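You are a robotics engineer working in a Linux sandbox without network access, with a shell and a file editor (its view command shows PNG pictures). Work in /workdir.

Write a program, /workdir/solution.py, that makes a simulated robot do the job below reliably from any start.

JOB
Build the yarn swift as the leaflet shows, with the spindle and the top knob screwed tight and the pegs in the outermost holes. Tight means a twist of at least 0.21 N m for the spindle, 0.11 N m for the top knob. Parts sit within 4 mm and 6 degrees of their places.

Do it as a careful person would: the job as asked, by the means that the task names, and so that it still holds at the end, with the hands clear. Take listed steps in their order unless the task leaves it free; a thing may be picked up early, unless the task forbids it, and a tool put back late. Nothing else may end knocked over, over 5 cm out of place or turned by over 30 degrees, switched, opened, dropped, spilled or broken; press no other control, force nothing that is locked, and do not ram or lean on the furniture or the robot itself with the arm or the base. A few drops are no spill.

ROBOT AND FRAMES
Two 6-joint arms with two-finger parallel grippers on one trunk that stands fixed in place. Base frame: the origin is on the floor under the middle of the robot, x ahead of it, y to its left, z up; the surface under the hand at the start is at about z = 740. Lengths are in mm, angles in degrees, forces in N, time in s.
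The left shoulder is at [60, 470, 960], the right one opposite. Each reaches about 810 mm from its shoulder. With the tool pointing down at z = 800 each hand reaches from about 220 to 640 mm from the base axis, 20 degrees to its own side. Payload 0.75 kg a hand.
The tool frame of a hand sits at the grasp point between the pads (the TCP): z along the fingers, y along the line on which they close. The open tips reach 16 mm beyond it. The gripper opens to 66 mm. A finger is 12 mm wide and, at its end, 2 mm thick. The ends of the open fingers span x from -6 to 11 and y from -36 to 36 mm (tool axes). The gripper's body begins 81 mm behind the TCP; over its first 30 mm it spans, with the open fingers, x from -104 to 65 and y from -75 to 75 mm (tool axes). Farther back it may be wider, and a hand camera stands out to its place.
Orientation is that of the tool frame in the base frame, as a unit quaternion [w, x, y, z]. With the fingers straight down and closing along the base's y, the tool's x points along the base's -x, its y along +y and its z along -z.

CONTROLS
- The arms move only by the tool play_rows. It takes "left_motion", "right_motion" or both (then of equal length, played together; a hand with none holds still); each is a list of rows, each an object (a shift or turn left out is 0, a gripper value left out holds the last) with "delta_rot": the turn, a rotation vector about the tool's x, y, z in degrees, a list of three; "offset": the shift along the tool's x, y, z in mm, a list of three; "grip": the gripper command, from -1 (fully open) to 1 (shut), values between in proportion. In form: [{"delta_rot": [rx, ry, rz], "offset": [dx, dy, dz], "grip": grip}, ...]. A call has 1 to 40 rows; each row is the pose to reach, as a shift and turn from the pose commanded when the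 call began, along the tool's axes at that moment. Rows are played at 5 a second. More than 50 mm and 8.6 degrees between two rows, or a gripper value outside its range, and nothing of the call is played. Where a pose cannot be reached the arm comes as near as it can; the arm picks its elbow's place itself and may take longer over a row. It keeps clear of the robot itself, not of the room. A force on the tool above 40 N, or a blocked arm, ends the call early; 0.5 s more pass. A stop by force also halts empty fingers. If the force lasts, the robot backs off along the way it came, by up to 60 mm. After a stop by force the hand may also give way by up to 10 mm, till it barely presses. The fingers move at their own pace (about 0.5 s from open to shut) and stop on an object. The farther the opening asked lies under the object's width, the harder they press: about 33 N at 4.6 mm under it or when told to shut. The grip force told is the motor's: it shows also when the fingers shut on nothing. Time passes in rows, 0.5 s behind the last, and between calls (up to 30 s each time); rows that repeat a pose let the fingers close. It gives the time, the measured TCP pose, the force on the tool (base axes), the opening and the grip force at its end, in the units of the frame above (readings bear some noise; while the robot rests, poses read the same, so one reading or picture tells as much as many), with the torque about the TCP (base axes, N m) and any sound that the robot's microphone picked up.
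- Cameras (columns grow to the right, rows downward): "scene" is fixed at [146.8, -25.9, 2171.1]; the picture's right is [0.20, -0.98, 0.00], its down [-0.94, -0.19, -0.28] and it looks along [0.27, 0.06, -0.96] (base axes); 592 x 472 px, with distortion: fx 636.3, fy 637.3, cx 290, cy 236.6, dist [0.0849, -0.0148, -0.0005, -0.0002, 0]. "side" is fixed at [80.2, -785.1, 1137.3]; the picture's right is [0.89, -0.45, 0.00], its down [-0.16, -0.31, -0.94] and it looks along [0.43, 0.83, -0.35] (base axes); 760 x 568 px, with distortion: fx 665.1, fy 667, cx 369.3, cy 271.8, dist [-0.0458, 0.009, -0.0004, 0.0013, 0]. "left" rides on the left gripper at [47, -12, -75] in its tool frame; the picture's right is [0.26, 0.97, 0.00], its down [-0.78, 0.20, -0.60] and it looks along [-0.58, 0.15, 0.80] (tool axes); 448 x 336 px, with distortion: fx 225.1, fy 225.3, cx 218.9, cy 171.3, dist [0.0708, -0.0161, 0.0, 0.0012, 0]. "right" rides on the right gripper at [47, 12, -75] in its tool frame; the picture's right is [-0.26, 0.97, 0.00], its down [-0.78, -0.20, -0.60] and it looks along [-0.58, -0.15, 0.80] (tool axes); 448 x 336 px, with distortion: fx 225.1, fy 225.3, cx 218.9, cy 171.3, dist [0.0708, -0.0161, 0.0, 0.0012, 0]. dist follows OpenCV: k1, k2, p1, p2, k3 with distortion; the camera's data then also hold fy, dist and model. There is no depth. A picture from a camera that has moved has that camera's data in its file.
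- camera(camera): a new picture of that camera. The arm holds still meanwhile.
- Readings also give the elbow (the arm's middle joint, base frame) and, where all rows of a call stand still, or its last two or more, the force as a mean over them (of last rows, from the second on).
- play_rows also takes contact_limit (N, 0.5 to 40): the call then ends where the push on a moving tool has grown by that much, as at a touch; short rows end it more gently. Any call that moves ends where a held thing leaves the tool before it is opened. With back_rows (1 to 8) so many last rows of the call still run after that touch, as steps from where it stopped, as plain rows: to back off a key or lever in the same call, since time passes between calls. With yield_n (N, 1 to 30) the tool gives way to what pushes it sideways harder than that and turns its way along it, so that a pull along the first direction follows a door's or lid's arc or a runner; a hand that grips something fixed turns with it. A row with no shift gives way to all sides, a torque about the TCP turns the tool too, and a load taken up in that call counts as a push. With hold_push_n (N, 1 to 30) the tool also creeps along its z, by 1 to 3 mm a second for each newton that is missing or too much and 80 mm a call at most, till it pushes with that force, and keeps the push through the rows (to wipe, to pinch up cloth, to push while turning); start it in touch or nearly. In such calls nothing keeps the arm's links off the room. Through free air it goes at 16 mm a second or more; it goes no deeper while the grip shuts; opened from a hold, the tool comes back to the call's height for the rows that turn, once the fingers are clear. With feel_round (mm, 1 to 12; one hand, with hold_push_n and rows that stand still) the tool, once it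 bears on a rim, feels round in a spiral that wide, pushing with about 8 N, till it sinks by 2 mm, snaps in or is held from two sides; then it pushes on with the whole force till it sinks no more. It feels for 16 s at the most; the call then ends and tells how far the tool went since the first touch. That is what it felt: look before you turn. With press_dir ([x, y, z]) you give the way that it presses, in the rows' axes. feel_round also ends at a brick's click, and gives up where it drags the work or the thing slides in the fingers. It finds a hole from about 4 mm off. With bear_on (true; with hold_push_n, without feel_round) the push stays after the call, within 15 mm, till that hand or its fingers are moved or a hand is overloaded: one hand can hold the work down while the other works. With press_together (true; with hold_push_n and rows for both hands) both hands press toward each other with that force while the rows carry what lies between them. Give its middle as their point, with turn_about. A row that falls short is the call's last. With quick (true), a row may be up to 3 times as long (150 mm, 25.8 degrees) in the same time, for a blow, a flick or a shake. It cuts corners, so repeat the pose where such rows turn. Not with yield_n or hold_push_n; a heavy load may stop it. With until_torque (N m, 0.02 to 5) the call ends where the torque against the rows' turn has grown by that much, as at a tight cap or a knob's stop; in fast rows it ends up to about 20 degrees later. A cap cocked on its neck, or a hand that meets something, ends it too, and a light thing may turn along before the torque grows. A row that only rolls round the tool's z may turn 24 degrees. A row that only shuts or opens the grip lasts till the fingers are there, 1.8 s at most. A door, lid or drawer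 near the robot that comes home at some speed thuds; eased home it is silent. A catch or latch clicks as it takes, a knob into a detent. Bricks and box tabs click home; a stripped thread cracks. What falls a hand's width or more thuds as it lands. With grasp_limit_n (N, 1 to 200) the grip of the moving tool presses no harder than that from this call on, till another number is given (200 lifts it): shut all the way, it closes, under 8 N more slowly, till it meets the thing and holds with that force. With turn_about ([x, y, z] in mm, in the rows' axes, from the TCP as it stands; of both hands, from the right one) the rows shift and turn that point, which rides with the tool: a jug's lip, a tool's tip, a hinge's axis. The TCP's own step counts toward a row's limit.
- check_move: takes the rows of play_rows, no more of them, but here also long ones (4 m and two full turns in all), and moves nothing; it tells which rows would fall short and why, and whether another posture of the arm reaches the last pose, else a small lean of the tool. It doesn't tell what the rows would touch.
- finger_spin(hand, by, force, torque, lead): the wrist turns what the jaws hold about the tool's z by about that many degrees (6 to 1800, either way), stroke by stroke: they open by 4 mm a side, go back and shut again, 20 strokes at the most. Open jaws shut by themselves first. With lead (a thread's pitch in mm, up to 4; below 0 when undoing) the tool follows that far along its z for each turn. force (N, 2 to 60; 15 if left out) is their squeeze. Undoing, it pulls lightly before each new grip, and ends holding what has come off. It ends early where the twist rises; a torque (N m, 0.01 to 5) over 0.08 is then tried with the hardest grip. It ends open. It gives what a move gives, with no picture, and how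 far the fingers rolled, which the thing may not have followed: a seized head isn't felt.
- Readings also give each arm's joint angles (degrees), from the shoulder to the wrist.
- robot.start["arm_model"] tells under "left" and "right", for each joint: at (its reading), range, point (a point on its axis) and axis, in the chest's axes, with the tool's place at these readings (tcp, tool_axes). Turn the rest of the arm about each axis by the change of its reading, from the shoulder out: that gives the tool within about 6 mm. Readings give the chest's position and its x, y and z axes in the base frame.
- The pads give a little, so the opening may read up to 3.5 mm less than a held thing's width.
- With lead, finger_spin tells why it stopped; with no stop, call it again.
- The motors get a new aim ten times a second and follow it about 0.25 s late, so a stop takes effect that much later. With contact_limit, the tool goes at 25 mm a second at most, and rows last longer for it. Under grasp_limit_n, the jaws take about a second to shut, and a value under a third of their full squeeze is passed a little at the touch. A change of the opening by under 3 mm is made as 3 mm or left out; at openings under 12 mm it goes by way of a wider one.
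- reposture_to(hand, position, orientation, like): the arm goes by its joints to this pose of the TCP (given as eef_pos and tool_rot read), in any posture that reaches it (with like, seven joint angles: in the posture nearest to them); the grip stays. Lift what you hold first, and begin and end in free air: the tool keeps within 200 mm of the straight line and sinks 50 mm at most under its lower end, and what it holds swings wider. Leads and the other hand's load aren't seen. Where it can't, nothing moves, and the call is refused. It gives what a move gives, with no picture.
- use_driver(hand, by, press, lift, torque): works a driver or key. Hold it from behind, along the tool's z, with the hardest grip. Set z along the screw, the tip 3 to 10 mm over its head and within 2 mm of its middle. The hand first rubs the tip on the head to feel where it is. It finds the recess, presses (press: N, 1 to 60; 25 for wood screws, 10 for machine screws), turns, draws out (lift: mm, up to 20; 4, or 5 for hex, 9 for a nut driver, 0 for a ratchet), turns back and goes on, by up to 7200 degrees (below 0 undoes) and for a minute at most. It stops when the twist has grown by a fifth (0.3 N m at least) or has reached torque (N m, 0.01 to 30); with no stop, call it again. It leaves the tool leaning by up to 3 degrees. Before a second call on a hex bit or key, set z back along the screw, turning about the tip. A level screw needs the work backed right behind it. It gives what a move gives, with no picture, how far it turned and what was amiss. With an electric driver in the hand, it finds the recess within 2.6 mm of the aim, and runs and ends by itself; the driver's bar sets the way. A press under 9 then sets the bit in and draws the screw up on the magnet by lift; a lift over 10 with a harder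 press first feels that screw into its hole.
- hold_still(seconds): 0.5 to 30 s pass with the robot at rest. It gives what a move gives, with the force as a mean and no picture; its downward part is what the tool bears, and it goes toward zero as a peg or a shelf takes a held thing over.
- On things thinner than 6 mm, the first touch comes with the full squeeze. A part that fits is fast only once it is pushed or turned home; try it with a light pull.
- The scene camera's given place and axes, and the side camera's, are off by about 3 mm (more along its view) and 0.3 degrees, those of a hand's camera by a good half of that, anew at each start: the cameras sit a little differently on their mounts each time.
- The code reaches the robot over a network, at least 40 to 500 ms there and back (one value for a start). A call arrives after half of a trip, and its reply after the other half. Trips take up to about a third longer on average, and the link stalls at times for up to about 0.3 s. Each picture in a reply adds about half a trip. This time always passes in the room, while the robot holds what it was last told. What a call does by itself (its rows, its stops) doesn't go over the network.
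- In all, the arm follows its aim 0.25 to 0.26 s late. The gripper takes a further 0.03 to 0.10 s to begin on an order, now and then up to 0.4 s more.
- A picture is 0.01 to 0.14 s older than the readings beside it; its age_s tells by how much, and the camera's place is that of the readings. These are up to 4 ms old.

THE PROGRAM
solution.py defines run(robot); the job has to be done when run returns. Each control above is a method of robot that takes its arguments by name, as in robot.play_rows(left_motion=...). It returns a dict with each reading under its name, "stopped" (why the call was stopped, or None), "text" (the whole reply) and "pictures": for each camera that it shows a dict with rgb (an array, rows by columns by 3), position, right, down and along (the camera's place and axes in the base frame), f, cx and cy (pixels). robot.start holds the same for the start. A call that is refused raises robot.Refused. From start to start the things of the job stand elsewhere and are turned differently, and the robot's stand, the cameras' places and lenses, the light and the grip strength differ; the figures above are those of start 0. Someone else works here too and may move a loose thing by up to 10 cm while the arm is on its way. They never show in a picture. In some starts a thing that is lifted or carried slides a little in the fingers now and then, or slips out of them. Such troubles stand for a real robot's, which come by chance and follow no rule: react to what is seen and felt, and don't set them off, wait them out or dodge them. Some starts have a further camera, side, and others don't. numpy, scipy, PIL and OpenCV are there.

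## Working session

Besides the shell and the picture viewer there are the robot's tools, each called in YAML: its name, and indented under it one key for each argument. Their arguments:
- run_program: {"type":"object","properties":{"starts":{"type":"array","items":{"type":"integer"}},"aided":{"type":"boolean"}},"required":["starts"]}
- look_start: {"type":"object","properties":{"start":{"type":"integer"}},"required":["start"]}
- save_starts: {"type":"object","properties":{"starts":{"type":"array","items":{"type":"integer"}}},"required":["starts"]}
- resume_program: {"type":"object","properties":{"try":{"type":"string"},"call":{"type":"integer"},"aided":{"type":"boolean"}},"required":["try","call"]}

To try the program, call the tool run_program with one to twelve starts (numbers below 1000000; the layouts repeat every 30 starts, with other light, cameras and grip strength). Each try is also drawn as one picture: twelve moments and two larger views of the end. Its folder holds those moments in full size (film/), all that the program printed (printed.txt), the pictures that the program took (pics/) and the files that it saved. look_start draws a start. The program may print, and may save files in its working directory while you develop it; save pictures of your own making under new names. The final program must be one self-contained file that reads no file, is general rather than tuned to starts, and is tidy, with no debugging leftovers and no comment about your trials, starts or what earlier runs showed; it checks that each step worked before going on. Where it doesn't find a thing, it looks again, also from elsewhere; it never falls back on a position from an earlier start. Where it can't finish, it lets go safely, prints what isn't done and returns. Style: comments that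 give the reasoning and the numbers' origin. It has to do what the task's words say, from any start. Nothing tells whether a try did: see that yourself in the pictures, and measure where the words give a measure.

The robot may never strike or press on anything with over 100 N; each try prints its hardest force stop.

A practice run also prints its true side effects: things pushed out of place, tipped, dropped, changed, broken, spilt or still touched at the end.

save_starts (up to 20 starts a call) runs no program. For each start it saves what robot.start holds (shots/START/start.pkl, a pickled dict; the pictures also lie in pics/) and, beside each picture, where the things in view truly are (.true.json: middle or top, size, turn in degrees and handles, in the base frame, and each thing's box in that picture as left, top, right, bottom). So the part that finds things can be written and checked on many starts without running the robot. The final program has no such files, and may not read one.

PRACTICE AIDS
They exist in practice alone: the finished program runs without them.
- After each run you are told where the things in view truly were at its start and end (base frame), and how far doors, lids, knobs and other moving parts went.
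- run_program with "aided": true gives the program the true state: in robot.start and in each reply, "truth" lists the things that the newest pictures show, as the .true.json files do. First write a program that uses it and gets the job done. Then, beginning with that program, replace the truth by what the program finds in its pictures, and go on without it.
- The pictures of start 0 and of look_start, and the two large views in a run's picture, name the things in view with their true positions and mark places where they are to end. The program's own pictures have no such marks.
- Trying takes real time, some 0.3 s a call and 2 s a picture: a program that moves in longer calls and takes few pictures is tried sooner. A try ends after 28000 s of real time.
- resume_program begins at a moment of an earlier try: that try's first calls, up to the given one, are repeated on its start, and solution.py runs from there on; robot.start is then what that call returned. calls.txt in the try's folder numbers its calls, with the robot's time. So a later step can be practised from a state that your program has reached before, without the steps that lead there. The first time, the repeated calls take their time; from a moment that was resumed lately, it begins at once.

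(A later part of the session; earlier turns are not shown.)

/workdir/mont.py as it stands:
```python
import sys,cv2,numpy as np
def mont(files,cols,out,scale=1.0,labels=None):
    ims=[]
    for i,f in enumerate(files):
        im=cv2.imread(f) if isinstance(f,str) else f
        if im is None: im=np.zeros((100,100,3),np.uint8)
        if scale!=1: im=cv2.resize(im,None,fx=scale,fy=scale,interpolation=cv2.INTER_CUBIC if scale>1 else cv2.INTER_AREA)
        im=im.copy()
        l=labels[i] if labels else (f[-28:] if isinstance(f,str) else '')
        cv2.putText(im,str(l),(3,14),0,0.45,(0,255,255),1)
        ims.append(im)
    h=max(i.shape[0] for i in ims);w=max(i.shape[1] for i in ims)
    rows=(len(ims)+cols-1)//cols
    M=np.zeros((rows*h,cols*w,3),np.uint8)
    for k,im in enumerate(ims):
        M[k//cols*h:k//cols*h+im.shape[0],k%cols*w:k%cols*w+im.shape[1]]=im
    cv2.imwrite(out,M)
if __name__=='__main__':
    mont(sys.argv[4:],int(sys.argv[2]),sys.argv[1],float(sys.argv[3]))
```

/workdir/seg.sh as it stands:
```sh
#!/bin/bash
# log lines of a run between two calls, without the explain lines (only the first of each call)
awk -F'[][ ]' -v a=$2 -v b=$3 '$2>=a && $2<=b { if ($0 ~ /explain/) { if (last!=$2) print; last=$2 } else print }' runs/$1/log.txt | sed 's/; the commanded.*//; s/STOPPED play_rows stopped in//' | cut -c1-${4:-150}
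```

```bash
cd /workdir && cat src/e_cell.py src/g_grips.py
```

```text
# ---------------------------------------------------------------- looking and moving

STILL = np.eye(4)
DECK_ITEMS = [(solid, STILL) for solid in DECK]


def tool_pose(place, yaw, lean=0.0):
    """The tool with its camera toward `yaw` + 180, its fingers leaning toward `yaw`."""
    return pose(place, rot(UP * yaw) @ rot([0, 180 - lean, 0]))


def grip_for(opening):
    return float(np.clip(1 - 2 * opening / FULL_OPENING, -1, 1))


class Cell:
    """The robot, its cameras and the things on the table."""

    def __init__(self, robot):
        self.robot, self.belief = robot, Belief()
        self.arms = [Arm(self.belief, robot.start, side) for side in ("left", "right")]
        self.left, self.right = self.arms
        self.cameras = {name: Frame(self.belief, None, camera_pose(picture), [3.5] * 3 + [0.3] * 3)
                        for name, picture in robot.start["pictures"].items() if name in ("scene", "side")}
        self.things, self.leaflets, self.clutter = [], [], []
        self.tried = collections.Counter()     # how often each part has been reached for with each hand and grip

    def other(self, arm):
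        return self.right if arm is self.left else self.left

    def call(self, control, **arguments):
        try:
            reply = getattr(self.robot, control)(**arguments)
        except self.robot.Refused as refusal:
            raise Trouble("a call was refused: %s" % refusal)
        if control != "camera":
            for arm in self.arms:
                arm.read(reply)
        return reply

    def known(self):
        return [thing for thing in self.things if thing.known]

    def view(self, name):
        picture = self.call("camera", camera=name)["pictures"][name]
        if name in self.cameras:
            return View(picture, self.cameras[name])
        arm = self.left if name == "left" else self.right
        # The camera's place, with its mount averaged over all pictures, is a steadier reading of the tool's.
        arm.pictures += 1
        arm.mount = between(arm.mount, inverse(arm.chain(arm.joints)[0]) @ camera_pose(picture), 1 / arm.pictures)
        arm.joints = arm.solve(camera_pose(picture) @ inverse(arm.mount))
        arm.tool.attach(arm, arm.pose, [0.3] * 3 + [0.1] * 3)
        return View(picture, arm.camera)

    def screens(self, view):
        """What can hide a part in a picture."""
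        items = DECK_ITEMS + self.leaflets
        for arm in self.arms:
            items += arm.finger_items(arm.tool.pose, arm.opening) if view.camera is arm.camera else arm.items()
        return items

    def play(self, arm, commands, grip=None, **options):
        """Play commanded poses as rows, with more between them where a step is too long; returns the last reply."""
        poses = []
        for last, T in zip([arm.command] + commands, commands):
            mm, degrees = apart(last, T)
            count = int(max(mm / 48, degrees / 8.4)) + 1
            poses += [between(last, T, i / count) for i in range(1, count)] + [T]
        for i in range(0, len(poses), 40):
            steps = [inverse(arm.command) @ T for T in poses[i:i + 40]]
            rows = [{"offset": D[:3, 3].tolist(), "delta_rot": rotvec(D[:3, :3]).tolist()} for D in steps]
            if grip is not None:
                rows[0]["grip"] = grip
            reply = self.call("play_rows", **{arm.side + "_motion": rows}, **options)
            arm.command = poses[i:i + 40][-1]
            if reply["stopped"]:
                arm.resync()
                break
        return reply

    def follow(self, arm, path, grip=None, free=True, **options):
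        """Move along joint readings, one to a row; a move through free air teaches the joints' lag."""
        commands, way = arm.commands(path)
        travel = np.abs(path[-1] - arm.joints)[:5].max()
        reply = self.play(arm, commands, grip, **options)
        if free and not reply["stopped"]:
            arm.learn_lag(way, travel)
        return reply

    def standing(self, ignore=()):
        """All solids that no hand holds, the robot's arms apart."""
        things = [thing for thing in self.known() if thing not in ignore and all(thing is not a.held for a in self.arms)]
        return DECK_ITEMS + self.leaflets + self.clutter + [item for thing in things for item in thing.items()]

    def room(self, arm, q, opening, load, obstacles, limit, table=True):
        """The clearance of the hand, forearm and load (solids posed in the tool's frame) at joint readings q."""
        T = arm.chain(q + arm.state[:6])[0]
        moving = Bodies(arm.hand_items(T, opening) + arm.link_items(q)[1:] + [(s, T @ at) for s, at in load])
        return moving.gap(obstacles, min(limit, moving.low[:, 2].min() - TABLE_Z) if table else limit)

    def route(self, arm, goal, opening):
        """Joint readings, one to a row, to `goal`: straight in the joints, else by way of raised poses."""
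        obstacles, load, margin = Bodies(self.standing() + self.other(arm).items()), arm.load(), 30
        ends = [max(1.0, self.room(arm, q, opening, load, obstacles, margin)) for q in (arm.joints, goal)]
        best = (-np.inf, None)
        for height in (0, 60, 130, 200, 270):
            corners = [arm.joints] + [arm.lifted(q, TABLE_Z + 100 + height) for q in (arm.joints, goal) if height] + [goal]
            path = arm.rows(corners, 0.6 if load else 1.0)
            places = np.array([arm.chain(q)[0][:3, 3] for q in [arm.joints] + path])
            # Near its ends a path may come as close to things as the ends themselves do.
            need = np.min([0.7 * end + 0.15 * np.linalg.norm(places[1:] - place, axis=1)
                           for end, place in zip(ends, places[[0, -1]])], 0).clip(0, margin)
            worst = min(self.room(arm, q, opening, load, obstacles, margin) / n for q, n in zip(path, need))
            if worst >= 1:
                return path
            best = max(best, (worst, path), key=first)
        if best[0] < 0.4:
            raise Trouble("no clear way for the %s hand" % arm.side)
        return best[1]

    def travel(self, arm, T, opening=None):
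        goal = arm.reach(T)
        if goal is None:
            raise Trouble("a pose is out of the %s hand's reach" % arm.side)
        path = self.route(arm, goal, max(arm.opening, opening or 0))
        arm.parked = False
        self.expect_free(self.follow(arm, path, grip_for(opening) if opening else None))

    def expect_free(self, reply):
        if reply["stopped"]:
            raise Trouble("a move was stopped: %s" % reply["stopped"])

    def line(self, arm, T, step):
        """Joint readings that take the tool straight to T, `step` mm to a row."""
        start = arm.pose
        mm, degrees = apart(start, T)
        count = int(max(mm / step, degrees / 5)) + 1
        path = [arm.reach(between(start, T, (i + 1) / count)) for i in range(count)]
        if any(q is None for q in path):
            raise Trouble("a line leaves the %s hand's reach" % arm.side)
        return path

    def glide(self, arm, T, step=15, within=None, free=True):
        """Move straight to T and, if asked, correct what friction has left till it is `within` so many mm."""
        for _ in range(4):
            self.expect_free(self.follow(arm, self.line(arm, T, step), free=free))
            mm, degrees = apart(arm.pose, T)
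            if within is None or max(mm, degrees) < within:
                break

    def withdraw(self, arm, T):
        """Move straight toward T for as far as the arm reaches."""
        aims = (between(arm.pose, T, share) for share in (1, 0.8, 0.6, 0.4, 0.2))
        self.glide(arm, next((aim for aim in aims if arm.reach(aim, -2) is not None), T), 10)

    def press(self, arm, force):
        """Bear straight down with a force; with none, the joints are left slack within their friction."""
        self.expect_free(self.follow(arm, [arm.pressing(arm.joints, force)], free=False))

    def park(self, arm):
        """Draw the arm in beside its shoulder, out of the cameras' and the other arm's way."""
        if not arm.parked:
            outward = np.sign(arm.shoulder[1])
            self.travel(arm, tool_pose(arm.shoulder + [210, outward * 170, 110], outward * 39))
            arm.parked = True


# ---------------------------------------------------------------- choosing grips

# Where each kind is gripped, the best way first: the point (x, z) on which the pads centre, the width there
# and the height of the underside there. Held off its middle, a bar pivots in the jaws under a push of 5 N;
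# but the foot bar has to be, or the fingers would meet the base bar before the notches do.
BITES = {"base bar": [(0, 7, 44, 0), (-38, 13, 44, 0)], "foot bar": [(-38, 13, 44, 0), (-48, 13, 44, 0)],
         "dark arm": [(0, 5.5, 34, 0), (-30, 10, 34, 0), (-42, 10, 34, 0)],
         "light arm": [(0, 14, 34, 8.5), (-33, 10, 34, 0), (-43, 10, 34, 0)],
         "spindle": [(0, 30, 29.5, 0), (0, 56, 7.7, 0)], "spacer": [(0, 11, 26, 0)], "washer": [(0, 4.5, 32, 0)],
         "knob": [(0, 18, 29.5, 0)], "peg": [(0, 109, 19, 0)]}
PAD_X, TIP_Z, TIP_HALF = 3.3, 16.0, 5.0        # the pad's middle line, the tip and half its width, tool axes
LEANS = (0, 12, -12, 24, -24, 34, -34, 45, -45, 52, -52)
MOST_LEAN = 57
GAZE = np.array([-0.59, 0, 0.8])       # the way that a hand camera looks, tool axes
BITE = np.array([PAD_X, 0, 8])         # about where a held part pivots
ROLL = 16                              # with more, the upper finger would miss a bar's edge
RELAY = 2.5                            # what a change of grip on the table costs; a 40 degree lean costs 1
FLOOR_CELL = 5.0

# The tool's pose in the part's frame, the part's width, the opening on the way in, and the grip's own cost.
# A rough grip serves only from one place on the table to another.
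Grip = collections.namedtuple("Grip", "tool width opening cost rough")


def backed(T, distance):
    return T @ pose([0, 0, -distance])


def lean(T):
    return 180 - tilt(T)


@functools.lru_cache(None)
def grips(kind):
    """The grips on a part. A round part may stand or lie, so it has them at every pitch.

    Far out or beside the robot's deck the jaws can't close level: a bar then has grips that are rolled
    about its length, and a lying round part shallow ones, with which the lower tip clears the table.
    """
    height = max(solid.corners[:, 2].max() for solid in SHAPES[kind])
    radius = np.inf if kind in BARS else max(solid.corners[:, 0].max() for solid in SHAPES[kind])
    pitches = LEANS if kind in BARS else sorted({wrap(a + turn) for a in LEANS for turn in (0, 90, 180, 270)})
    pitches = [*pitches, 19] if kind == "peg" else pitches
    part, result = Bodies([(solid, STILL) for solid in SHAPES[kind]]), []
    for (x, z, width, under), pitch in itertools.product(BITES[kind], pitches):
        sin, cos = abs(math.sin(math.radians(pitch))), abs(math.cos(math.radians(pitch)))
        # The tips pass the bite by up to 9 mm, but stay 2 mm off any face that the part may rest on.
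        faces = [(z - under if abs(pitch) < 90 else height - z, cos, sin), (radius, sin, cos)]
        depth = min([9] + [(far - 2 - TIP_HALF * across) / along for far, along, across in faces if along > 0.5])
        # At these pitches the hand camera does not show a held peg's tip.
        blind = kind == "peg" and (pitch > 19 or -36 < pitch < -15)
        ways = [(0, depth, 13, blind + 0.8 * ((x, z) != BITES[kind][0][:2]))]
        if x and abs(pitch) < 40:
            drop = (width / 2 + 7) * math.sin(math.radians(ROLL)) - 1
            ways += [(roll, min(depth, (z - 2 - TIP_HALF * sin) / cos) - drop / cos, 10, 1.2) for roll in (ROLL, -ROLL)]
        elif kind in ("spindle", "peg") and sin > 0.7:
            ways += [(0, 3, 10, blind + 0.8)]
        # On the thin washer, a leaning tip's lowest corner has to come up to the washer's middle.
        ahead = TIP_HALF * math.sin(math.radians(pitch)) * (kind == "washer")
        for roll, depth, spare, cost in ways:
            # The knob is turned as it is held, so it goes on the wrist's axis rather than the pad's middle.
            T = (pose([x + ahead, 0, z], rot([roll, 0, 0])) @ tool_pose([0, 0, 0], 0, pitch)
                 @ pose([0 if kind == "knob" and pitch == 0 else -PAD_X, 0, depth - TIP_Z]))
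            hand = [(s, T @ pose([0, side * width / 2, 0])) for side in FINGERS for s in FINGERS[side]]
            if (depth + abs(ahead) > -0.5 and Bodies([(solid, T) for solid in HAND_BODY]).gap(part, 5) >= 5
                    and (width > 10 or Bodies(hand).gap(Bodies([(SHAPES[kind][1], STILL)]), 2) >= 2)):
                rough = bool(roll or (x and kind in ("dark arm", "light arm")))
                result.append(Grip(T, width, width + spare, cost, rough))
    return result


def alike(thing, at):
    """Poses in which a part looks as it does at `at`; in the first two, the jaws of its grips close level."""
    if thing.kind in BARS:
        turns = (0, 180)
    elif abs(at[2, 2]) > 0.7:
        turns = sorted(range(0, 360, 15), key=lambda turn: turn % 180)
    else:
        turns = [heading(at[2]) + roll + half for roll in (0, 12, -12, 24, -24, 36, -36) for half in (0, 180)]
    return [at @ spin(turn) for turn in turns]


def matched(thing, at, model):
    """The pose, of those in which a part looks as it does at `at`, that is turned most like `model`."""
    M = at[:3, :3].T @ model[:3, :3]
    turn = heading([M[0, 0] + M[1, 1], M[1, 0] - M[0, 1]])
    return at @ spin(180 * round(turn / 180) if thing.kind in BARS else turn)


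class Stance:
    """A part at one pose, and what it costs each hand to hold it there in each grip.

    The hand has to be able to `rise` from it; a `fine` stance, on the swift, asks for a better grip.
    """

    def __init__(self, cell, thing, at, rise=40, fine=False, most_lean=MOST_LEAN, besides=()):
        self.cell, self.thing, self.at, self.rise = cell, thing, at, rise
        self.copies, self.rated, self.care = alike(thing, at), {}, 3 if fine else 1
        self.obstacles = Bodies(cell.standing([thing]) + list(besides))
        # The least lean gives a lower bound of the cost, which spares most of the work.
        tools = {i: min((T @ grip.tool for T in self.copies[:2]), key=lean) for i, grip in enumerate(grips(thing.kind))
                 if not (fine and grip.rough)}
        self.bounds = {(arm, i): self.slant(T) + grips(thing.kind)[i].cost / 2
                       for i, T in tools.items() for arm in cell.arms if lean(T) < most_lean}

    def slant(self, T):
        """The cost of a tool's lean; it is more where the hand camera then looks flat along the table."""
        gaze = math.degrees(math.acos(-T[2, :3] @ GAZE))
        return self.care * ((lean(T) / 40) ** 2 + (max(0, gaze - 62) / 25) ** 2)

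    def grip(self, key):
        return grips(self.thing.kind)[key[1]]

    def hold(self, key):
        """The cost of a hand and grip (infinite if it won't do), and the part's pose as it is then turned."""
        if key not in self.rated:
            arm, grip = key[0], self.grip(key)
            solved = [(arm.solve(T @ grip.tool), T) for T in self.copies if lean(T @ grip.tool) < MOST_LEAN]
            solved = [((abs(q[3]) + abs(q[5])) / 400 + self.slant(T @ grip.tool) + grip.cost / 2, T)
                      for q, T in solved if q is not None]
            best = (np.inf, None)
            for cost, T in sorted(solved, key=first):
                if cost < best[0]:
                    best = min(best, (cost + self.strain(arm, T @ grip.tool, grip.opening), T), key=first)
            # What has gone wrong once is less readily tried the same way again.
            self.rated[key] = (best[0] + 0.2 * self.cell.tried[self.thing, arm, id(grip)], best[1])
        return self.rated[key]

    def strain(self, arm, T, opening):
        """More near the joints' limits and near other things, at T and on the ways in and out."""
        joints = [arm.solve(aim) for aim in (T, raised(T, self.rise), backed(T, 60))]
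        if any(q is None for q in joints):
            return np.inf
        joints = joints - arm.state[:6]
        spare, room = np.minimum(joints - JOINT_LOW, JOINT_HIGH - joints).min(), 12
        if spare < 0 or Bodies(arm.hand_items(T, opening)).low[:, 2].min() < TABLE_Z + 0.5:
            return np.inf
        for q in joints:
            room = self.cell.room(arm, q, opening, [], self.obstacles, room, False)
            if room < 1:
                return np.inf
        # A nearly stretched arm follows small moves badly.
        stretch = self.care * max(0, 1 - (joints[0, 2] - JOINT_LOW[2]) / 30) ** 2
        return stretch + 1.5 * max(0, 1 - spare / 15) ** 2 + 2 * (1 - room / 12) ** 2

    def link(self, other, limit=np.inf):
        """The cheapest hand and grip that take the part from here to another stance: its cost and key."""
        best = (limit, None)
        for bound, key in sorted(((b + other.bounds[k], k) for k, b in self.bounds.items() if k in other.bounds), key=first):
            if bound < best[0] and self.hold(key)[0] + other.bounds[key] < best[0]:
                best = min(best, (self.hold(key)[0] + other.hold(key)[0], key), key=first)
        return best if best[1] else (np.inf, None)

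    def ease(self):
        """The cost of the best hold here."""
        return self.link(self)[0] / 2

    def effort(self, other, limit=np.inf):
        """The cost of getting the part to another stance, directly or by setting it down once on the way."""
        direct = self.link(other, limit)[0]
        # A peg would have to be laid down, and could roll away.
        if min(direct, limit) < RELAY or (self.thing.kind == "peg" and self.thing.parent):
            return direct
        return min(direct, RELAY + self.ease() + other.ease())


class Floor:
    """A map of the table that tells how far each place is from the nearest of some solids or from its edge."""

    def __init__(self, table, items, edge=0):
        self.low = table.low - 300
        free = np.zeros(np.int32((table.high + 300 - self.low) / FLOOR_CELL), np.uint8)
        (x0, y0), (x1, y1) = (self.cells(corner) for corner in (table.low - edge, table.high + edge))
        free[x0:x1, y0:y1] = 1
        for solid, T in items:
            cv2.fillConvexPoly(free, cv2.convexHull(self.cells(apply(T, solid.corners))[:, ::-1].copy()), 0)
        self.distance = cv2.distanceTransform(free, cv2.DIST_L2, 5) * FLOOR_CELL

    def cells(self, points):
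        return np.round((points[..., :2] - self.low) / FLOOR_CELL).astype(np.int32)

    def room(self, places, outline):
        """For each place, the least distance of an outline's points when it is moved there."""
        i, j = np.moveaxis(self.cells(places[:, None, :2] + outline[:, :2]), -1, 0)
        return self.distance[i.clip(0, self.distance.shape[0] - 1), j.clip(0, self.distance.shape[1] - 1)].min(1)


def footprint(items):
    """Points 12 mm apart round the shadow of some solids."""
    hull = cv2.convexHull(np.vstack([apply(T, s.corners)[:, :2] for s, T in items]).astype(np.float32))[:, 0]
    return np.vstack([np.linspace(a, b, int(norm(b - a) / 12) + 1, endpoint=False) for a, b in zip(hull, np.roll(hull, 1, 0))])
```

```bash
cd /workdir && ./seg.sh 034_start77 594 784 170 | awk 'NR<=125'
```

```text
[594 1090] review [('spindle', 0, 0), ('washer', 1, 4), ('washer', 0, 0), ('spacer', 0, 0), ('peg', 1, 5)]
[594 1090] nudged [] blank []
[594 1090] SAVED peg_594 after call 594
[594 1090] present peg 1.03 0 1.03
[594 1090] fetch peg 1.03 ('left', 19.06195619551238, (19, 32, 0.0, False))
[596 1099] explain [('peg', 51, 51, '')]
[596 1099] sight peg [-0.3   0.76  0.  ]
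[598 1100] explain [('peg', 59, 59, '')]
[598 1100] sight peg [0.08 0.06 0.01]
[601 1103] shut peg 17.4 19
[602 1103] explain [('peg', 54, 55, '')]
[602 1103] clasp [-0.45 -0.46  0.22] [ 0.63 -0.12 -0.23]
[604 1105] explain [('peg', 68, 68, '')]
[604 1105] in hand [-0.27 -0.05  0.15] [ 0.   -0.33 -0.03]
[606 1113] explain [('dark arm', 148, 165, ''), ('peg', 66, 69, '')]
[606 1113] in hand [0.04 0.01 0.25] [-0.   -0.07 -0.02]
[607 1115] lower 28 [-2.52 -5.49 26.99]
[608 1115] explain [('dark arm', 154, 168, ''), ('peg', 65, 68, '')]
[608 1115] in hand [0.02 0.   0.05] [-0.   -0.04 -0.03]
[609 1116] lower 23 [ 0.7  -0.98 24.28]
[610 1117] lower 20 [ 0.41  0.68 20.24]
[611 1118] lower 18 [-0.47 -0.48 16.34]
[612 1120] lower 9 [0.03 1.11 9.39]
[613 1121] lower 0 [ 0.95 -0.2   1.48]
[614 1121] explain [('dark arm', 123, 135, '')]
[614 1121] peg depth 0.91 2.26
[614 1121] RETRY the peg has caught on the rim of its hole
[617 1124] explain [('dark arm', 46, 134, 'blank'), ('peg', 6, 68, '')]
[617 1124] RETRY the peg or its place is not seen as expected
[620 1132] review [('spindle block', 10, 28), ('light arm', 0, 101), ('dark arm', 0, 101), ('foot bar', 0, 37), ('base bar', 0, 30), ('spindle', 0, 0), ('washer', 0, 4), 
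[620 1132] nudged [] blank ['light arm', 'dark arm', 'foot bar', 'base bar']
[620 1132] explain [('dark arm', 0, 202, 'blank')]
[620 1132] TROUBLE peg the swift is not seen
[623 1154] explain [('peg block', 98, 104, ''), ('peg', 5, 79, '')]
[623 1154] RETRY the peg or its place is not seen as expected
[627 1170] review [('light arm', 2, 104), ('dark arm', 6, 101), ('foot bar', 3, 36), ('base bar', 3, 30), ('spindle', 0, 0), ('washer', 1, 4), ('washer', 0, 0), ('spacer'
[627 1170] nudged [] blank ['light arm', 'dark arm', 'foot bar', 'base bar']
[627 1170] explain [('dark arm', 16, 207, 'blank')]
[627 1170] find spindle block False []
[627 1170] find spindle block True [(0.64, 0.89, array([356., -35.]))]
[630 1185] explain [('peg block', 82, 88, ''), ('peg', 6, 76, '')]
[630 1185] RETRY the peg or its place is not seen as expected
[630 1185] RECOVER there is nowhere to put the peg down
[633 1192] explain [('peg block', 67, 73, ''), ('peg', 6, 78, '')]
[633 1192] RETRY the peg or its place is not seen as expected
[637 1209] review [('spindle', 0, 0), ('washer', 2, 4), ('washer', 0, 0), ('spacer', 0, 0), ('peg', 0, 4), ('peg', 1, 8), ('peg', 0, 8)]
[637 1209] nudged [] blank []
[640 1222] explain [('peg block', 83, 88, ''), ('peg', 6, 76, '')]
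[640 1222] RETRY the peg or its place is not seen as expected
[640 1222] RECOVER there is nowhere to put the peg down
[643 1229] explain [('peg block', 91, 96, ''), ('peg', 5, 76, '')]
[643 1229] RETRY the peg or its place is not seen as expected
[647 1246] review [('spindle', 0, 0), ('washer', 2, 4), ('washer', 0, 0), ('spacer', 0, 0), ('peg', 0, 4), ('peg', 1, 8), ('peg', 0, 8)]
[647 1246] nudged [] blank []
[650 1259] explain [('peg block', 82, 87, ''), ('peg', 5, 75, '')]
[650 1259] RETRY the peg or its place is not seen as expected
[650 1259] RECOVER there is nowhere to put the peg down
[653 1266] explain [('peg block', 83, 89, ''), ('peg', 5, 75, '')]
[653 1266] RETRY the peg or its place is not seen as expected
[657 1283] review [('spindle', 0, 0), ('washer', 2, 4), ('washer', 0, 0), ('spacer', 0, 0), ('peg', 0, 4), ('peg', 1, 8), ('peg', 0, 8)]
[657 1283] nudged [] blank []
[660 1296] explain [('peg block', 83, 88, ''), ('peg', 5, 74, '')]
[660 1296] RETRY the peg or its place is not seen as expected
[660 1296] TROUBLE peg there is nowhere to put the peg down
[663 1303] explain [('peg block', 93, 99, ''), ('peg', 5, 75, '')]
[663 1303] RETRY the peg or its place is not seen as expected
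[667 1320] review [('spindle', 0, 0), ('washer', 2, 4), ('washer', 0, 0), ('spacer', 0, 0), ('peg', 0, 4), ('peg', 1, 8), ('peg', 0, 8)]
[667 1320] nudged [] blank []
[670 1333] explain [('peg block', 83, 91, ''), ('peg', 61, 66, '')]
[670 1333] in hand [6.34 2.24 6.57] [-2.57  4.77  1.49]
[671 1335] lower 34 [-1.56  0.52 32.46]
[672 1335] explain [('peg block', 84, 91, ''), ('peg', 63, 65, '')]
[672 1335] in hand [0.04 0.21 0.5 ] [-0.14  0.56  0.25]
[673 1336] lower 29 [-1.17 -0.47 28.49]
[674 1337] lower 26 [ 0.89  0.43 24.88]
[675 1338] lower 23.88 [-0.9   0.04 23.92]
[676 1339] lower 34 [-0.03  0.32 33.86]
[677 1340] lower 29 [ 0.94 -0.45 30.62]
[678 1341] lower 26 [ 1.17 -0.89 28.26]
[679 1342] lower 24 [ 1.21 -0.82 25.75]
[680 1343] lower 34 [ 0.31  2.41 31.84]
[681 1344] lower 29 [ 0.95  0.86 30.26]
[682 1345] lower 26 [ 1.07  0.71 26.79]
[683 1346] lower 24 [ 0.01 -0.72 26.62]
[684 1348] lower 15 [ 1.2  -0.54 15.17]
[685 1350] lower 5 [ 1.71 -1.3   5.97]
[686 1351] lower 0 [ 1.98 -1.44  1.62]
[691 1361] review [('spindle', 0, 0), ('washer', 2, 4), ('washer', 0, 0), ('spacer', 0, 0), ('peg', 0, 4), ('peg', 2, 8)]
[691 1361] nudged [] blank []
[691 1361] SAVED peg_691 after call 691
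[691 1361] present peg 1.17 -45 1.45
[693 1368] explain [('light arm', 115, 131, '')]
[693 1368] sight light arm [0.04 0.4  0.  ]
[695 1370] explain [('light arm', 131, 146, '')]
[695 1370] sight light arm [-0.17 -0.19 -0.02]
[697 1373] shut light arm 33.7 34
[701 1379] explain [('dark arm', 249, 259, ''), ('light arm', 153, 155, '')]
[701 1379] fetch peg 0.02 ('right', 0.0010394570546736759, (19, 32, 0.0, False))
[704 1389] explain [('peg', 1, 32, '')]
[704 1389] TROUBLE peg the peg is not as it was
[709 1399] review [('spindle', 0, 0), ('washer', 1, 4), ('washer', 0, 0), ('spacer', 0, 0), ('peg', 1, 4), ('peg', 0, 9)]
[709 1399] nudged [] blank []
[709 1399] find peg block True [(0.71, 0.81, array([224., -83.]))]
[709 1399] SAVED peg_709 after call 709
[709 1399] present peg 0.43 0 0.43
[709 1399] fetch peg 0.43 ('right', 0.05331058964051749, (19, 32, 0.0, False))
[711 1405] explain [('peg', 29, 29, '')]
[711 1405] sight peg [ 0.51 -1.31 -0.  ]
[713 1407] explain [('peg', 41, 41, '')]
[713 1407] sight peg [-0.08 -0.32 -0.  ]
[715 1410] shut peg 17.4 19
[716 1410] explain [('peg', 29, 33, '')]
[716 1410] clasp [-0.15 -0.4  -0.19] [0.92 0.45 0.03]
[718 1411] explain [('peg', 34, 36, '')]
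[718 1411] in hand [-0.21 -0.12 -0.29] [ 0.24 -0.38  0.03]
[720 1416] explain [('dark arm', 168, 208, ''), ('peg', 30, 35, '')]
[720 1416] in hand [0.07 0.04 0.11] [ 0.04 -0.05  0.03]
[721 1417] lower 28 [ 0.71  1.2  28.02]
[722 1417] explain [('dark arm', 172, 215, ''), ('peg', 28, 32, '')]
[722 1417] in hand [ 0.05  0.02 -0.05] [ 0.03 -0.01  0.03]
[723 1419] lower 23 [-0.74  1.42 23.82]
[724 1420] lower 20 [ 0.46  0.23 19.37]
[725 1420] lower 18 [-0.56 -0.62 18.44]
[726 1421] lower 28 [-0.75 -0.7  27.87]
[727 1423] lower 23 [ 0.04 -0.08 24.2 ]
```

View /workdir/runs/034_start77/film.png

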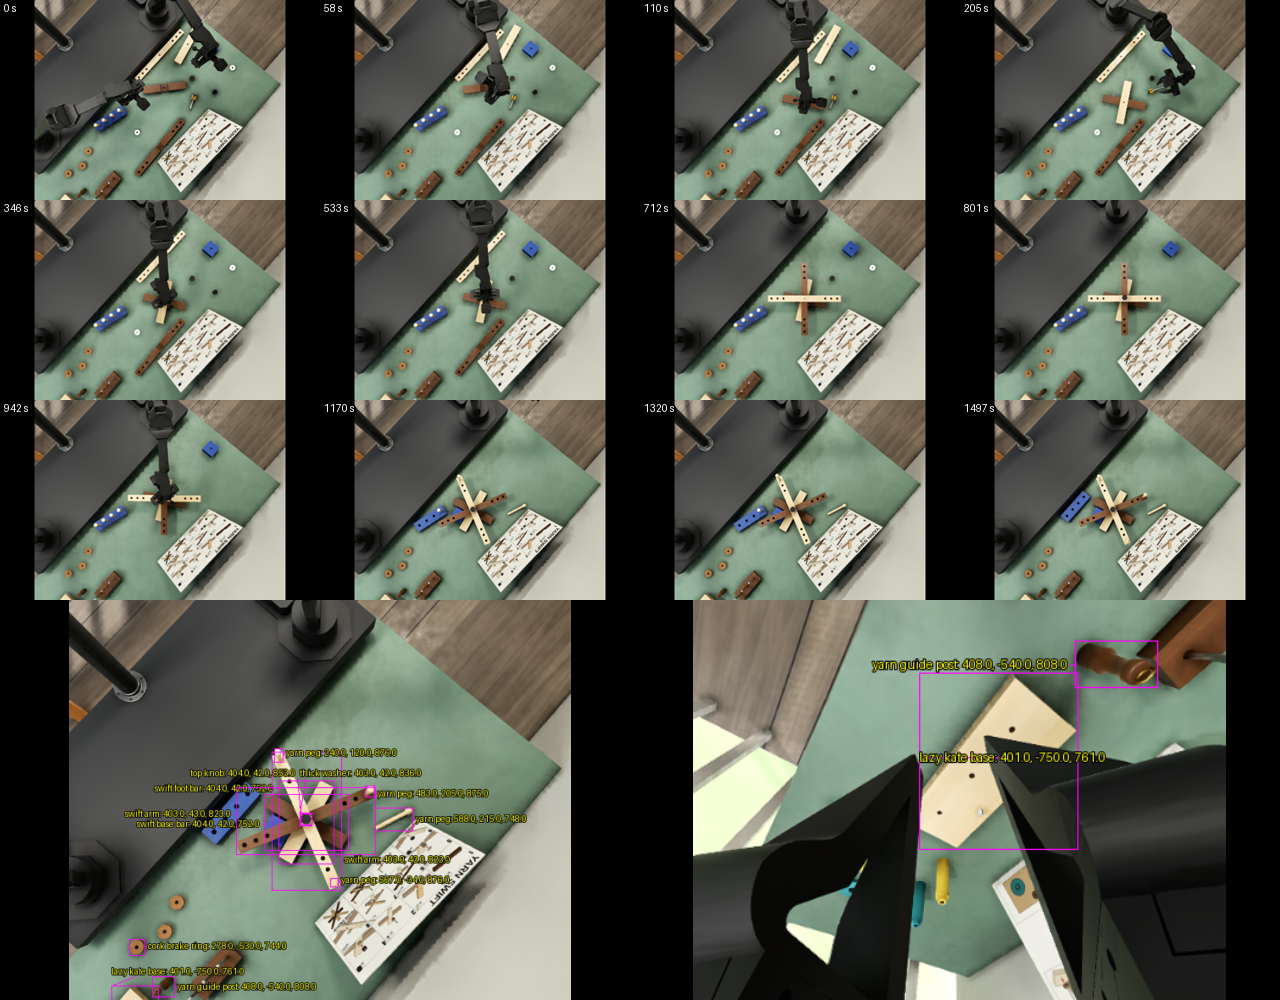

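```bash
cd /workdir && ls runs/034_start77/fit6[0-3]* | tr '\n' ' '; cd runs/034_start77 && python3 ../../mont.py ../../v/a.png 3 0.72 fit594_0.jpg fit608_0.jpg fit614_0.jpg fit617_0.jpg fit620_0.jpg fit623_0.jpg fit627_0.jpg fit630_0.jpg fit637_0.jpg; sed -n 605,630p calls.txt | cut -c1-200
```

```text
runs/034_start77/fit602_0.jpg runs/034_start77/fit604_0.jpg runs/034_start77/fit606_0.jpg runs/034_start77/fit608_0.jpg runs/034_start77/fit614_0.jpg runs/034_start77/fit617_0.jpg runs/034_start77/fit620_0.jpg runs/034_start77/fit620_1.jpg runs/034_start77/fit623_0.jpg runs/034_start77/fit627_0.jpg runs/034_start77/fit627_1.jpg runs/034_start77/fit627_2.jpg runs/034_start77/fit630_0.jpg runs/034_start77/fit633_0.jpg runs/034_start77/fit637_0.jpg 605 1113.2 s play_rows
606 1113.2 s camera
607 1114.7 s play_rows
608 1114.7 s camera
609 1116.1 s play_rows
610 1117.2 s play_rows
611 1118.3 s play_rows
612 1119.7 s play_rows
613 1121.3 s play_rows
614 1121.4 s camera
615 1123.2 s play_rows
616 1124.3 s play_rows
617 1124.4 s camera
618 1127.3 s play_rows
619 1132.1 s play_rows
620 1132.1 s camera
621 1149.3 s play_rows
622 1153.7 s play_rows
623 1153.7 s camera
624 1156.8 s play_rows
625 1165.6 s play_rows
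626 1169.9 s play_rows
627 1170.0 s camera
628 1180.7 s play_rows
629 1185.0 s play_rows
630 1185.1 s camera
```

View /workdir/v/a.png

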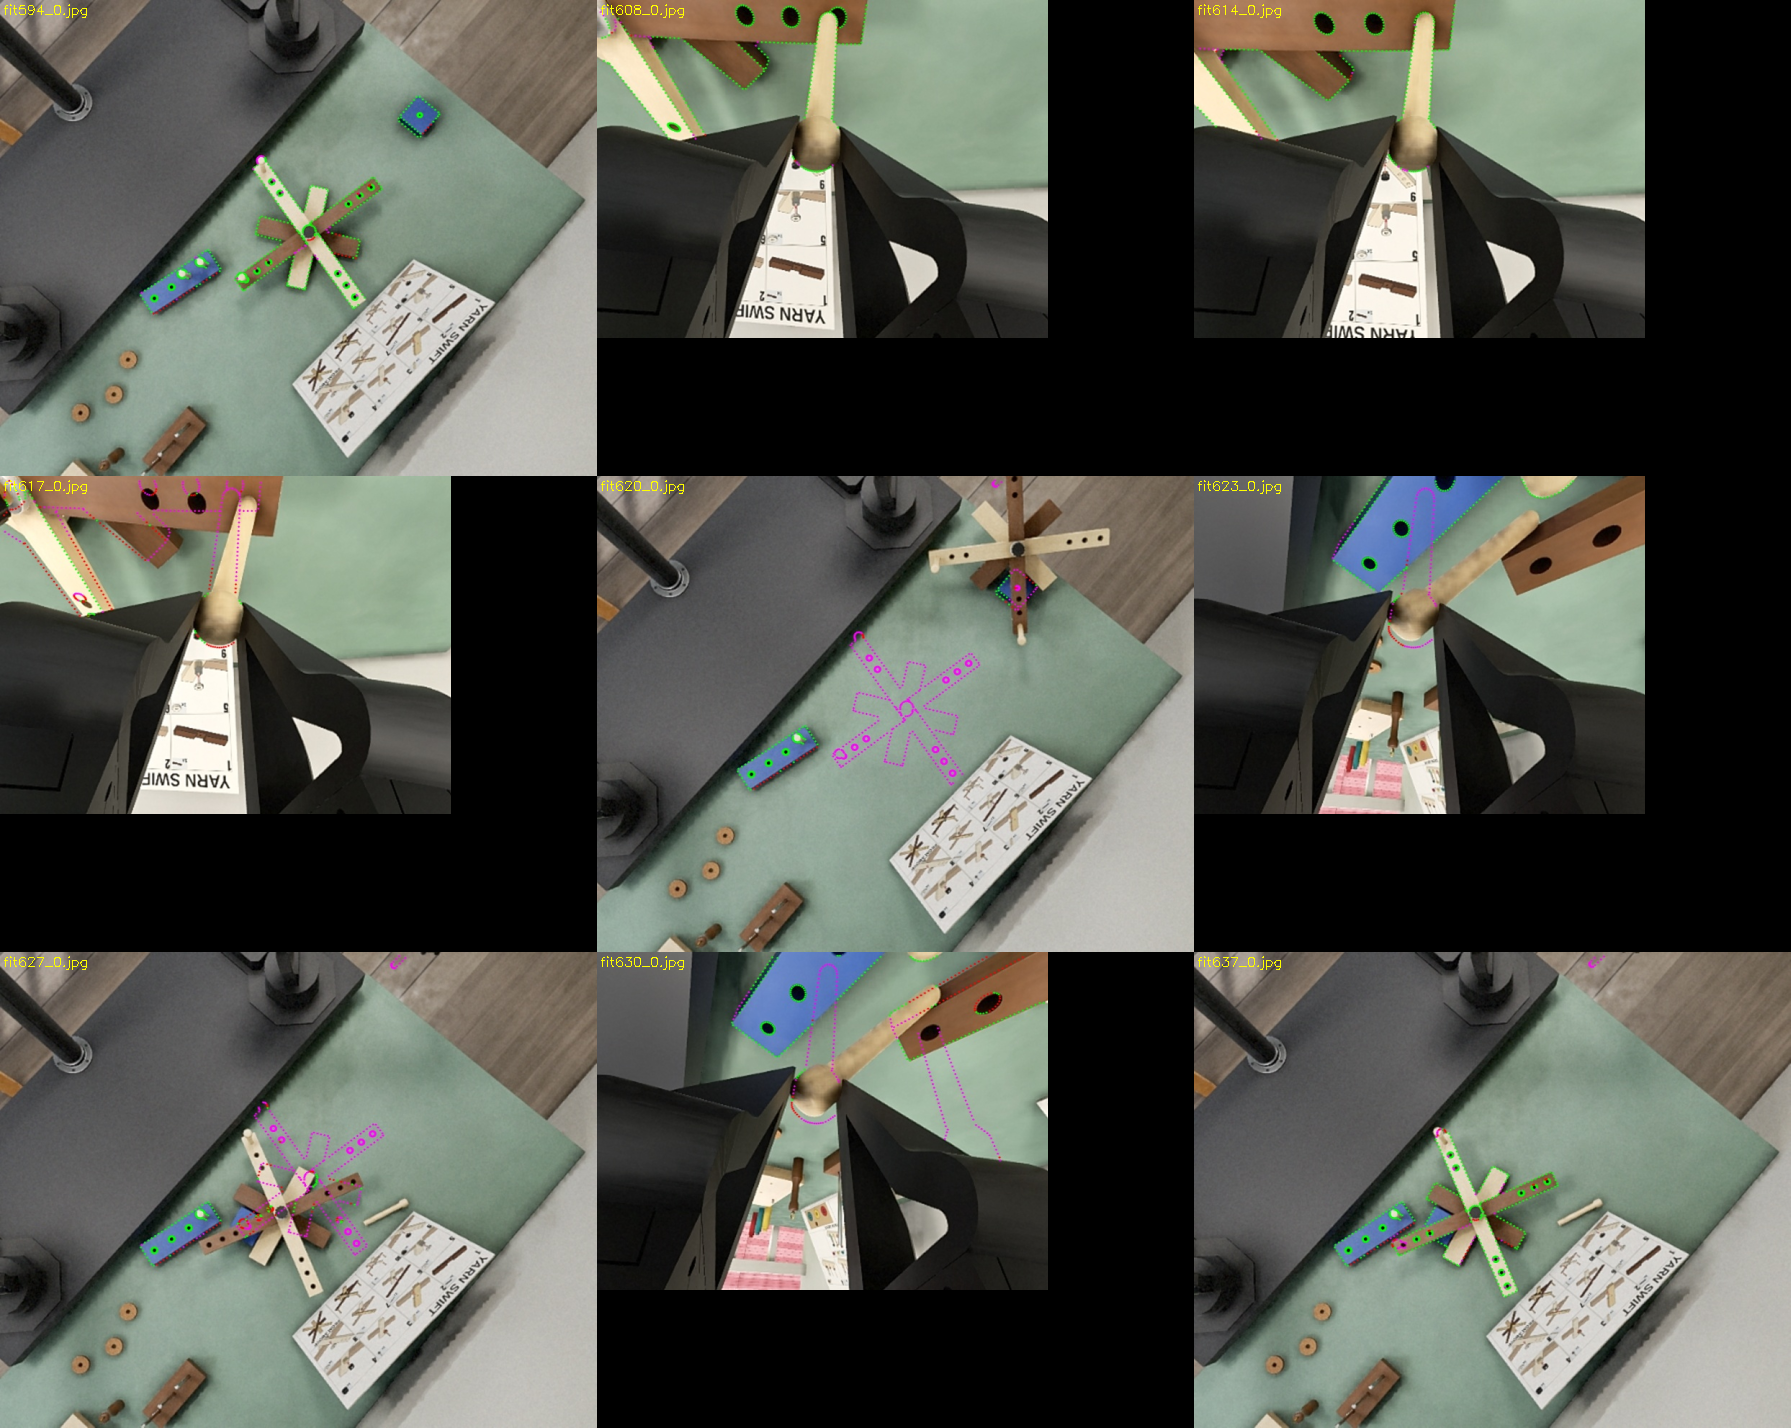

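```bash
cd /workdir && for d in runs/03[2-4]_start*; do echo -n "$(basename $d): "; grep -a 'peg depth\|RETRY the peg' $d/log.txt | sed 's/\[\([0-9]*\) [0-9]*\] peg depth /\1:/; s/.*RETRY the peg has caught.*/C/; s/.*RETRY.*/R/' | tr '\n' '|'; echo; done; grep -a '^\[61[34] ' runs/034_start77/log.txt; python3 snap.py 034_start77 >/dev/null 2>&1; ls snaps/034_start77 | grep -i depth; cat snap.py replay.py
```

```text
032_start0: 
032_start13: 
032_start14: 458:0.89 13.84|487:0.94 14.83|528:0.82 1.1|C|539:0.92 15.6|576:0.85 14.5|
032_start19: 
032_start5: 519:0.83 14.49|558:0.74 -1.25|C|569:0.76 -1.53|C|580:0.75 -1.97|C|
032_start9: 592:0.86 -1.07|C|603:0.86 -1.52|C|614:0.85 -1.42|C|
033_start30: 607:0.91 13.87|643:0.86 14.06|682:0.86 14.51|724:0.87 13.6|
033_start32: 
033_start39: 609:0.88 12.58|650:0.92 6.87|C|661:0.9 12.97|698:0.79 14.93|752:0.89 13.32|
033_start40: 585:0.94 0.62|C|596:0.92 14.09|640:0.94 -1.22|C|655:0.96 10.46|697:0.96 13.79|740:0.96 11.21|
033_start41: 623:0.88 15.33|669:0.86 11.66|706:0.91 15.15|750:0.9 14.4|
033_start43: 548:0.91 15.07|576:0.87 13.09|624:0.87 14.46|660:0.92 15.06|
033_start52: 
033_start56: 559:0.93 14.72|616:0.84 14.13|663:0.93 15.08|705:0.81 15.64|
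034_start61: 622:0.92 14.01|673:0.9 14.39|710:0.84 13.57|756:0.81 1.56|C|771:0.87 14.95|
034_start62: 640:0.77 13.59|688:0.92 13.86|731:0.81 14.28|769:0.79 14.31|
034_start64: 619:0.93 13.95|660:0.82 16.69|704:0.82 14.69|743:0.82 16.14|
034_start68: 536:0.87 16.17|569:0.96 14.63|595:0.87 15.23|629:0.87 14.5|
034_start75: 597:0.89 14.93|635:0.89 12.77|671:0.92 14.14|708:0.84 13.89|
034_start76: 516:0.82 14.45|544:0.92 14.96|588:0.89 15.09|628:0.84 14.42|
034_start77: 542:0.88 8.5|588:0.8 12.6|614:0.91 2.26|C|R|R|R|R|R|R|R|R|R|R|732:0.8 14.48|779:0.96 15.21|
034_start78: 
034_start82: 
034_start87: 653:0.83 13.12|692:0.86 14.98|732:0.77 12.61|787:0.95 -0.22|C|802:0.95 -0.44|C|821:0.95 -0.78|C|836:0.95 -0.47|C|855:0.94 -0.75|C|870:0.87 14.38|
[613 1121] lower 0 [ 0.95 -0.2   1.48]
[614 1121] explain [('dark arm', 123, 135, '')]
[614 1121] explain [('dark arm', 123, 134, '')]
[614 1121] peg depth 0.91 2.26
[614 1121] RETRY the peg has caught on the rim of its hole
"""Replay runs with their own code and dump the job at each explain: snaps/RUN/CALL_N.pkl"""
import sys,os,importlib.util,pickle
run=sys.argv[1]; d='/workdir/runs/'+run
src=d+'/solution.py' if os.path.exists(d+'/solution.py') else '/workdir/lib.py'
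spec=importlib.util.spec_from_file_location('lib',src); lib=importlib.util.module_from_spec(spec); sys.modules['lib']=lib; spec.loader.exec_module(lib)
import replay
out='/workdir/snaps/'+run; os.makedirs(out,exist_ok=True); lib._DEV['dir']=out
open(out+'/log.txt','w').close()
lib.SHOW=lambda *a:None; lib.SAVE=lambda *a:None
old=lib.Table.explain; n=[0]
def hook(self,view,groups,guesses=(),*a,**k):
    caller=sys._getframe(1).f_code.co_name
    big={x:view.__dict__.pop(x) for x in ('colour','grey','likely')}
    self.snap=dict(view=view,groups=groups,guesses=list(guesses),a=a,k=k,caller=caller)
    r,self.robot=self.robot,None
    pickle.dump(lib._flat(self),open('%s/%04d_%s_%s_%d.pkl'%(out,lib._DEV['calls'],caller,'+'.join(g[0].kind.replace(' ','') for g in groups),n[0]),'wb')); n[0]+=1
    self.robot=r; del self.snap; view.__dict__.update(big)
    return old(self,view,groups,guesses,*a,**k)
lib.Table.explain=hook
try: lib.run(replay.Replay(d))
except SystemExit as e: print(run,e)
print(run,lib._DEV['calls'],n[0])
"""Offline: feed a run's recorded replies to the current lib. usage: replay.py rundir [statefile [first call of the record]]"""
import sys,pickle,os,shutil,lib,re
def records(d):
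    f=open(d+'/calls.pkl','rb'); out=[]
    while True:
        try: out.append(pickle.load(f))
        except EOFError: return out
class Replay:
    Refused=RuntimeError
    def __init__(s,d):
        r=records(d); s.start,s.calls,s.i=r[0],r[1:],0
        s.first=int(re.findall(r'^\[(\d+) ',open(d+'/log.txt').read(),re.M)[-1])-len(s.calls)
    def __getattr__(s,name):
        def f(**kw):
            if s.i>=len(s.calls): raise SystemExit('end of record')
            n,k,r=s.calls[s.i]; s.i+=1; lib._DEV['calls']+=1; lib._DEV['n']=0; lib._DEV['clock']=r.get('clock',lib._DEV['clock'])
            if n!=name or k.get('camera')!=kw.get('camera'): raise SystemExit('diverged at %d: %s vs %s'%(lib._DEV['calls'],n,name))
            return r
        return f
def fresh():
    shutil.rmtree('/workdir/off',ignore_errors=True); os.makedirs('/workdir/off'); lib._DEV['dir']='/workdir/off'
def load(d,state):
    """The job as it was saved, with a robot that replays from there."""
    R=Replay(d); job=lib.LOAD(R,d+'/'+state,lib.Job); R.i=lib._DEV['calls']-R.first
    return job
def step(job):
    for thing,screwing in job.to_do()[:1]:
        if screwing: job.screw(thing,*lib.THREADS[thing.kind])
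        elif thing is job.base: job.lay_base()
        else: job.put_on(thing)
class Hit(BaseException): pass
def state_before(d,call):
    import glob
    c=[(int(f.rsplit('_',1)[1][:-4]),os.path.basename(f)) for f in glob.glob(d+'/state_*.pkl')]
    return max(x for x in c if x[0]<call)[1]
def at(d,call):
    """Replay to the explain at a call; returns job, view, groups, guesses."""
    d='/workdir/runs/'+d; job=load(d,state_before(d,call)); old=lib.Table.explain
    def hook(self,view,groups,guesses=(),*a,**k):
        if lib._DEV['calls']==call: raise Hit(job,view,groups,guesses)
        return old(self,view,groups,guesses,*a,**k)
    lib.Table.explain=hook
    try:
        try: step(job)
        except lib.Trouble as t: job.recover()
        job.work()
    except Hit as h: return h.args
    finally: lib.Table.explain=old
def zoom(view,things,screens,px,half=30,scale=8):
    import numpy as np,cv2
    x0,y0=(np.round(px)-half).astype(int)
    im=((view.rgb[...,::-1]/255.)**.75*255).astype(np.uint8)
    im=cv2.warpAffine(im,np.array([[scale,0,-x0*scale],[0,scale,-y0*scale]],float),(2*half*scale,)*2,flags=cv2.INTER_CUBIC)
    o=lib.Outline(view,things,screens); e,w=o.measure(view,3)
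    for p,n,r,w in zip(o.pixels,o.normals,e,w):
        q=(p-[x0,y0])*scale
        cv2.circle(im,tuple(np.round(q).astype(int)),2,(0,255,0) if w>.3 else (255,0,255),-1)
        if w>.3: cv2.line(im,tuple(np.round(q).astype(int)),tuple(np.round(q+n*r*scale).astype(int)),(0,0,255),1)
    return im
def snap(f):
    """A snapshot of snap.py under the current lib: job, view, groups, guesses, args, kwargs."""
    import numpy as np
    job=lib.LOAD(None,f,lib.Job); s=job.snap; v=s['view']
    v.colour=v.rgb.astype(np.float32); v.grey,v.likely=v.colour.mean(2),lib.classify(v.rgb)
    for t in job.things: t.solids=lib.SHAPES[t.kind]; t.__dict__.setdefault('touched',False); t.__dict__.setdefault('missed_at',[])
    for a in job.arms:
        for k,t in a.fingers.items(): t.solids=lib.FINGERS[k]
    return job,v,s['groups'],s['guesses'],s['a'],s['k']
if __name__=='__main__':
    fresh()
    if len(sys.argv)>2:
        job=load(sys.argv[1],sys.argv[2])
        try: step(job)
        except lib.Trouble as t: lib.LOG('TROUBLE',t); job.recover()
        job.work()
    else: lib.run(Replay(sys.argv[1]))
```

```bash
cd /workdir && grep -a 'site\|shift\|fetch' runs/034_start82/log.txt | cut -c1-170 | head -20; ./seg.sh 034_start82 84 120 130 | grep -v 'in hand' | head -50; cd runs/034_start82; python3 ../../mont.py ../../v/a.png 2 0.9 fit003_0.jpg fit296_0.jpg; cat ../../dry.sh
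```

```text
[24 76] site 0.88 [510. 130. 740.] 0.0
[24 76] shift washer left 34.0 (32, 45, 0.0, False) [655. 410. 740.]
[43 114] fetch base bar 3.34 ('left', 19.905191428251953, (44, 54, 1.2, True))
[64 142] fetch foot bar 0.99 ('left', 0.002054689606637794, (44, 57, 0.0, False))
[73 160] fetch foot bar 0.97 ('left', 12.001719866147766, (44, 57, 0.0, False))
[125 229] fetch spindle 7.68 ('left', 49.54193714064513, (7.7, 17.7, 0.8, False))
[246 484] fetch spacer 1.34 ('left', 11.999897246871797, (26, 39, 0.0, False))
[85 176] explain [('foot bar', 128, 147, '')]
[87 185] explain [('base bar', 72, 80, ''), ('foot bar', 145, 148, '')]
[88 186] lower 24 [ 0.32  1.33 24.02]
[89 186] explain [('base bar', 52, 62, ''), ('foot bar', 149, 149, '')]
[90 188] lower 19 [ 0.54  0.11 19.69]
[91 189] lower 16 [-1.01  0.75 13.46]
[92 190] lower 12.46 [ 0.21  0.06 12.38]
[93 191] lower 5 [ 2.49 -1.48 11.12]
[93 191] RETRY the foot bar does not go into its place
[96 196] explain [('base bar', 80, 91, ''), ('foot bar', 145, 148, '')]
[97 197] lower 24 [ 1.7 -0.4 24.1]
[98 197] explain [('base bar', 56, 67, ''), ('foot bar', 147, 148, '')]
[99 198] lower 19 [-0.04 -0.03 19.  ]
[100 200] lower 16 [ 0.49 -0.11 16.27]
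[101 200] lower 14 [-1.5   0.25 12.7 ]
[102 202] lower 24 [-0.32  0.23 22.56]
[103 202] lower 19 [ 1.58 -0.79 20.65]
[104 204] lower 16 [ 0.06 -0.66 17.61]
[105 205] lower 14 [ 0.85 -1.16 15.03]
[106 206] lower 24 [-1.33 -0.35 23.95]
[107 207] lower 19 [-0.81  0.04 19.21]
[108 208] lower 16 [-0.71  0.14 15.49]
[109 209] lower 14 [-1.39  0.27 11.77]
[110 210] lower 24 [-0.59  0.37 22.77]
[111 211] lower 19 [ 1.13 -1.5  22.21]
[112 212] lower 16 [-0.33  0.12 16.1 ]
[113 213] lower 14 [-0.98  0.53 12.69]
[114 214] lower 24 [-0.31 -0.83 25.04]
[115 215] lower 19 [-2.11  1.01 16.11]
[116 216] lower 15.11 [-1.54  0.19 14.56]
[117 217] lower 13.56 [-2.13  0.12 12.75]
[118 219] lower 5 [ 1.73 -1.31  6.2 ]
[119 220] lower -3 [ 2.35 -2.22  1.54]
export OMP_NUM_THREADS=1
python3 t16.py v/a.png $(seq 0 14) > off/a.txt 2>&1 &  python3 t16.py v/b.png $(seq 15 29) > off/b.txt 2>&1; wait; cat off/a.txt off/b.txt
```

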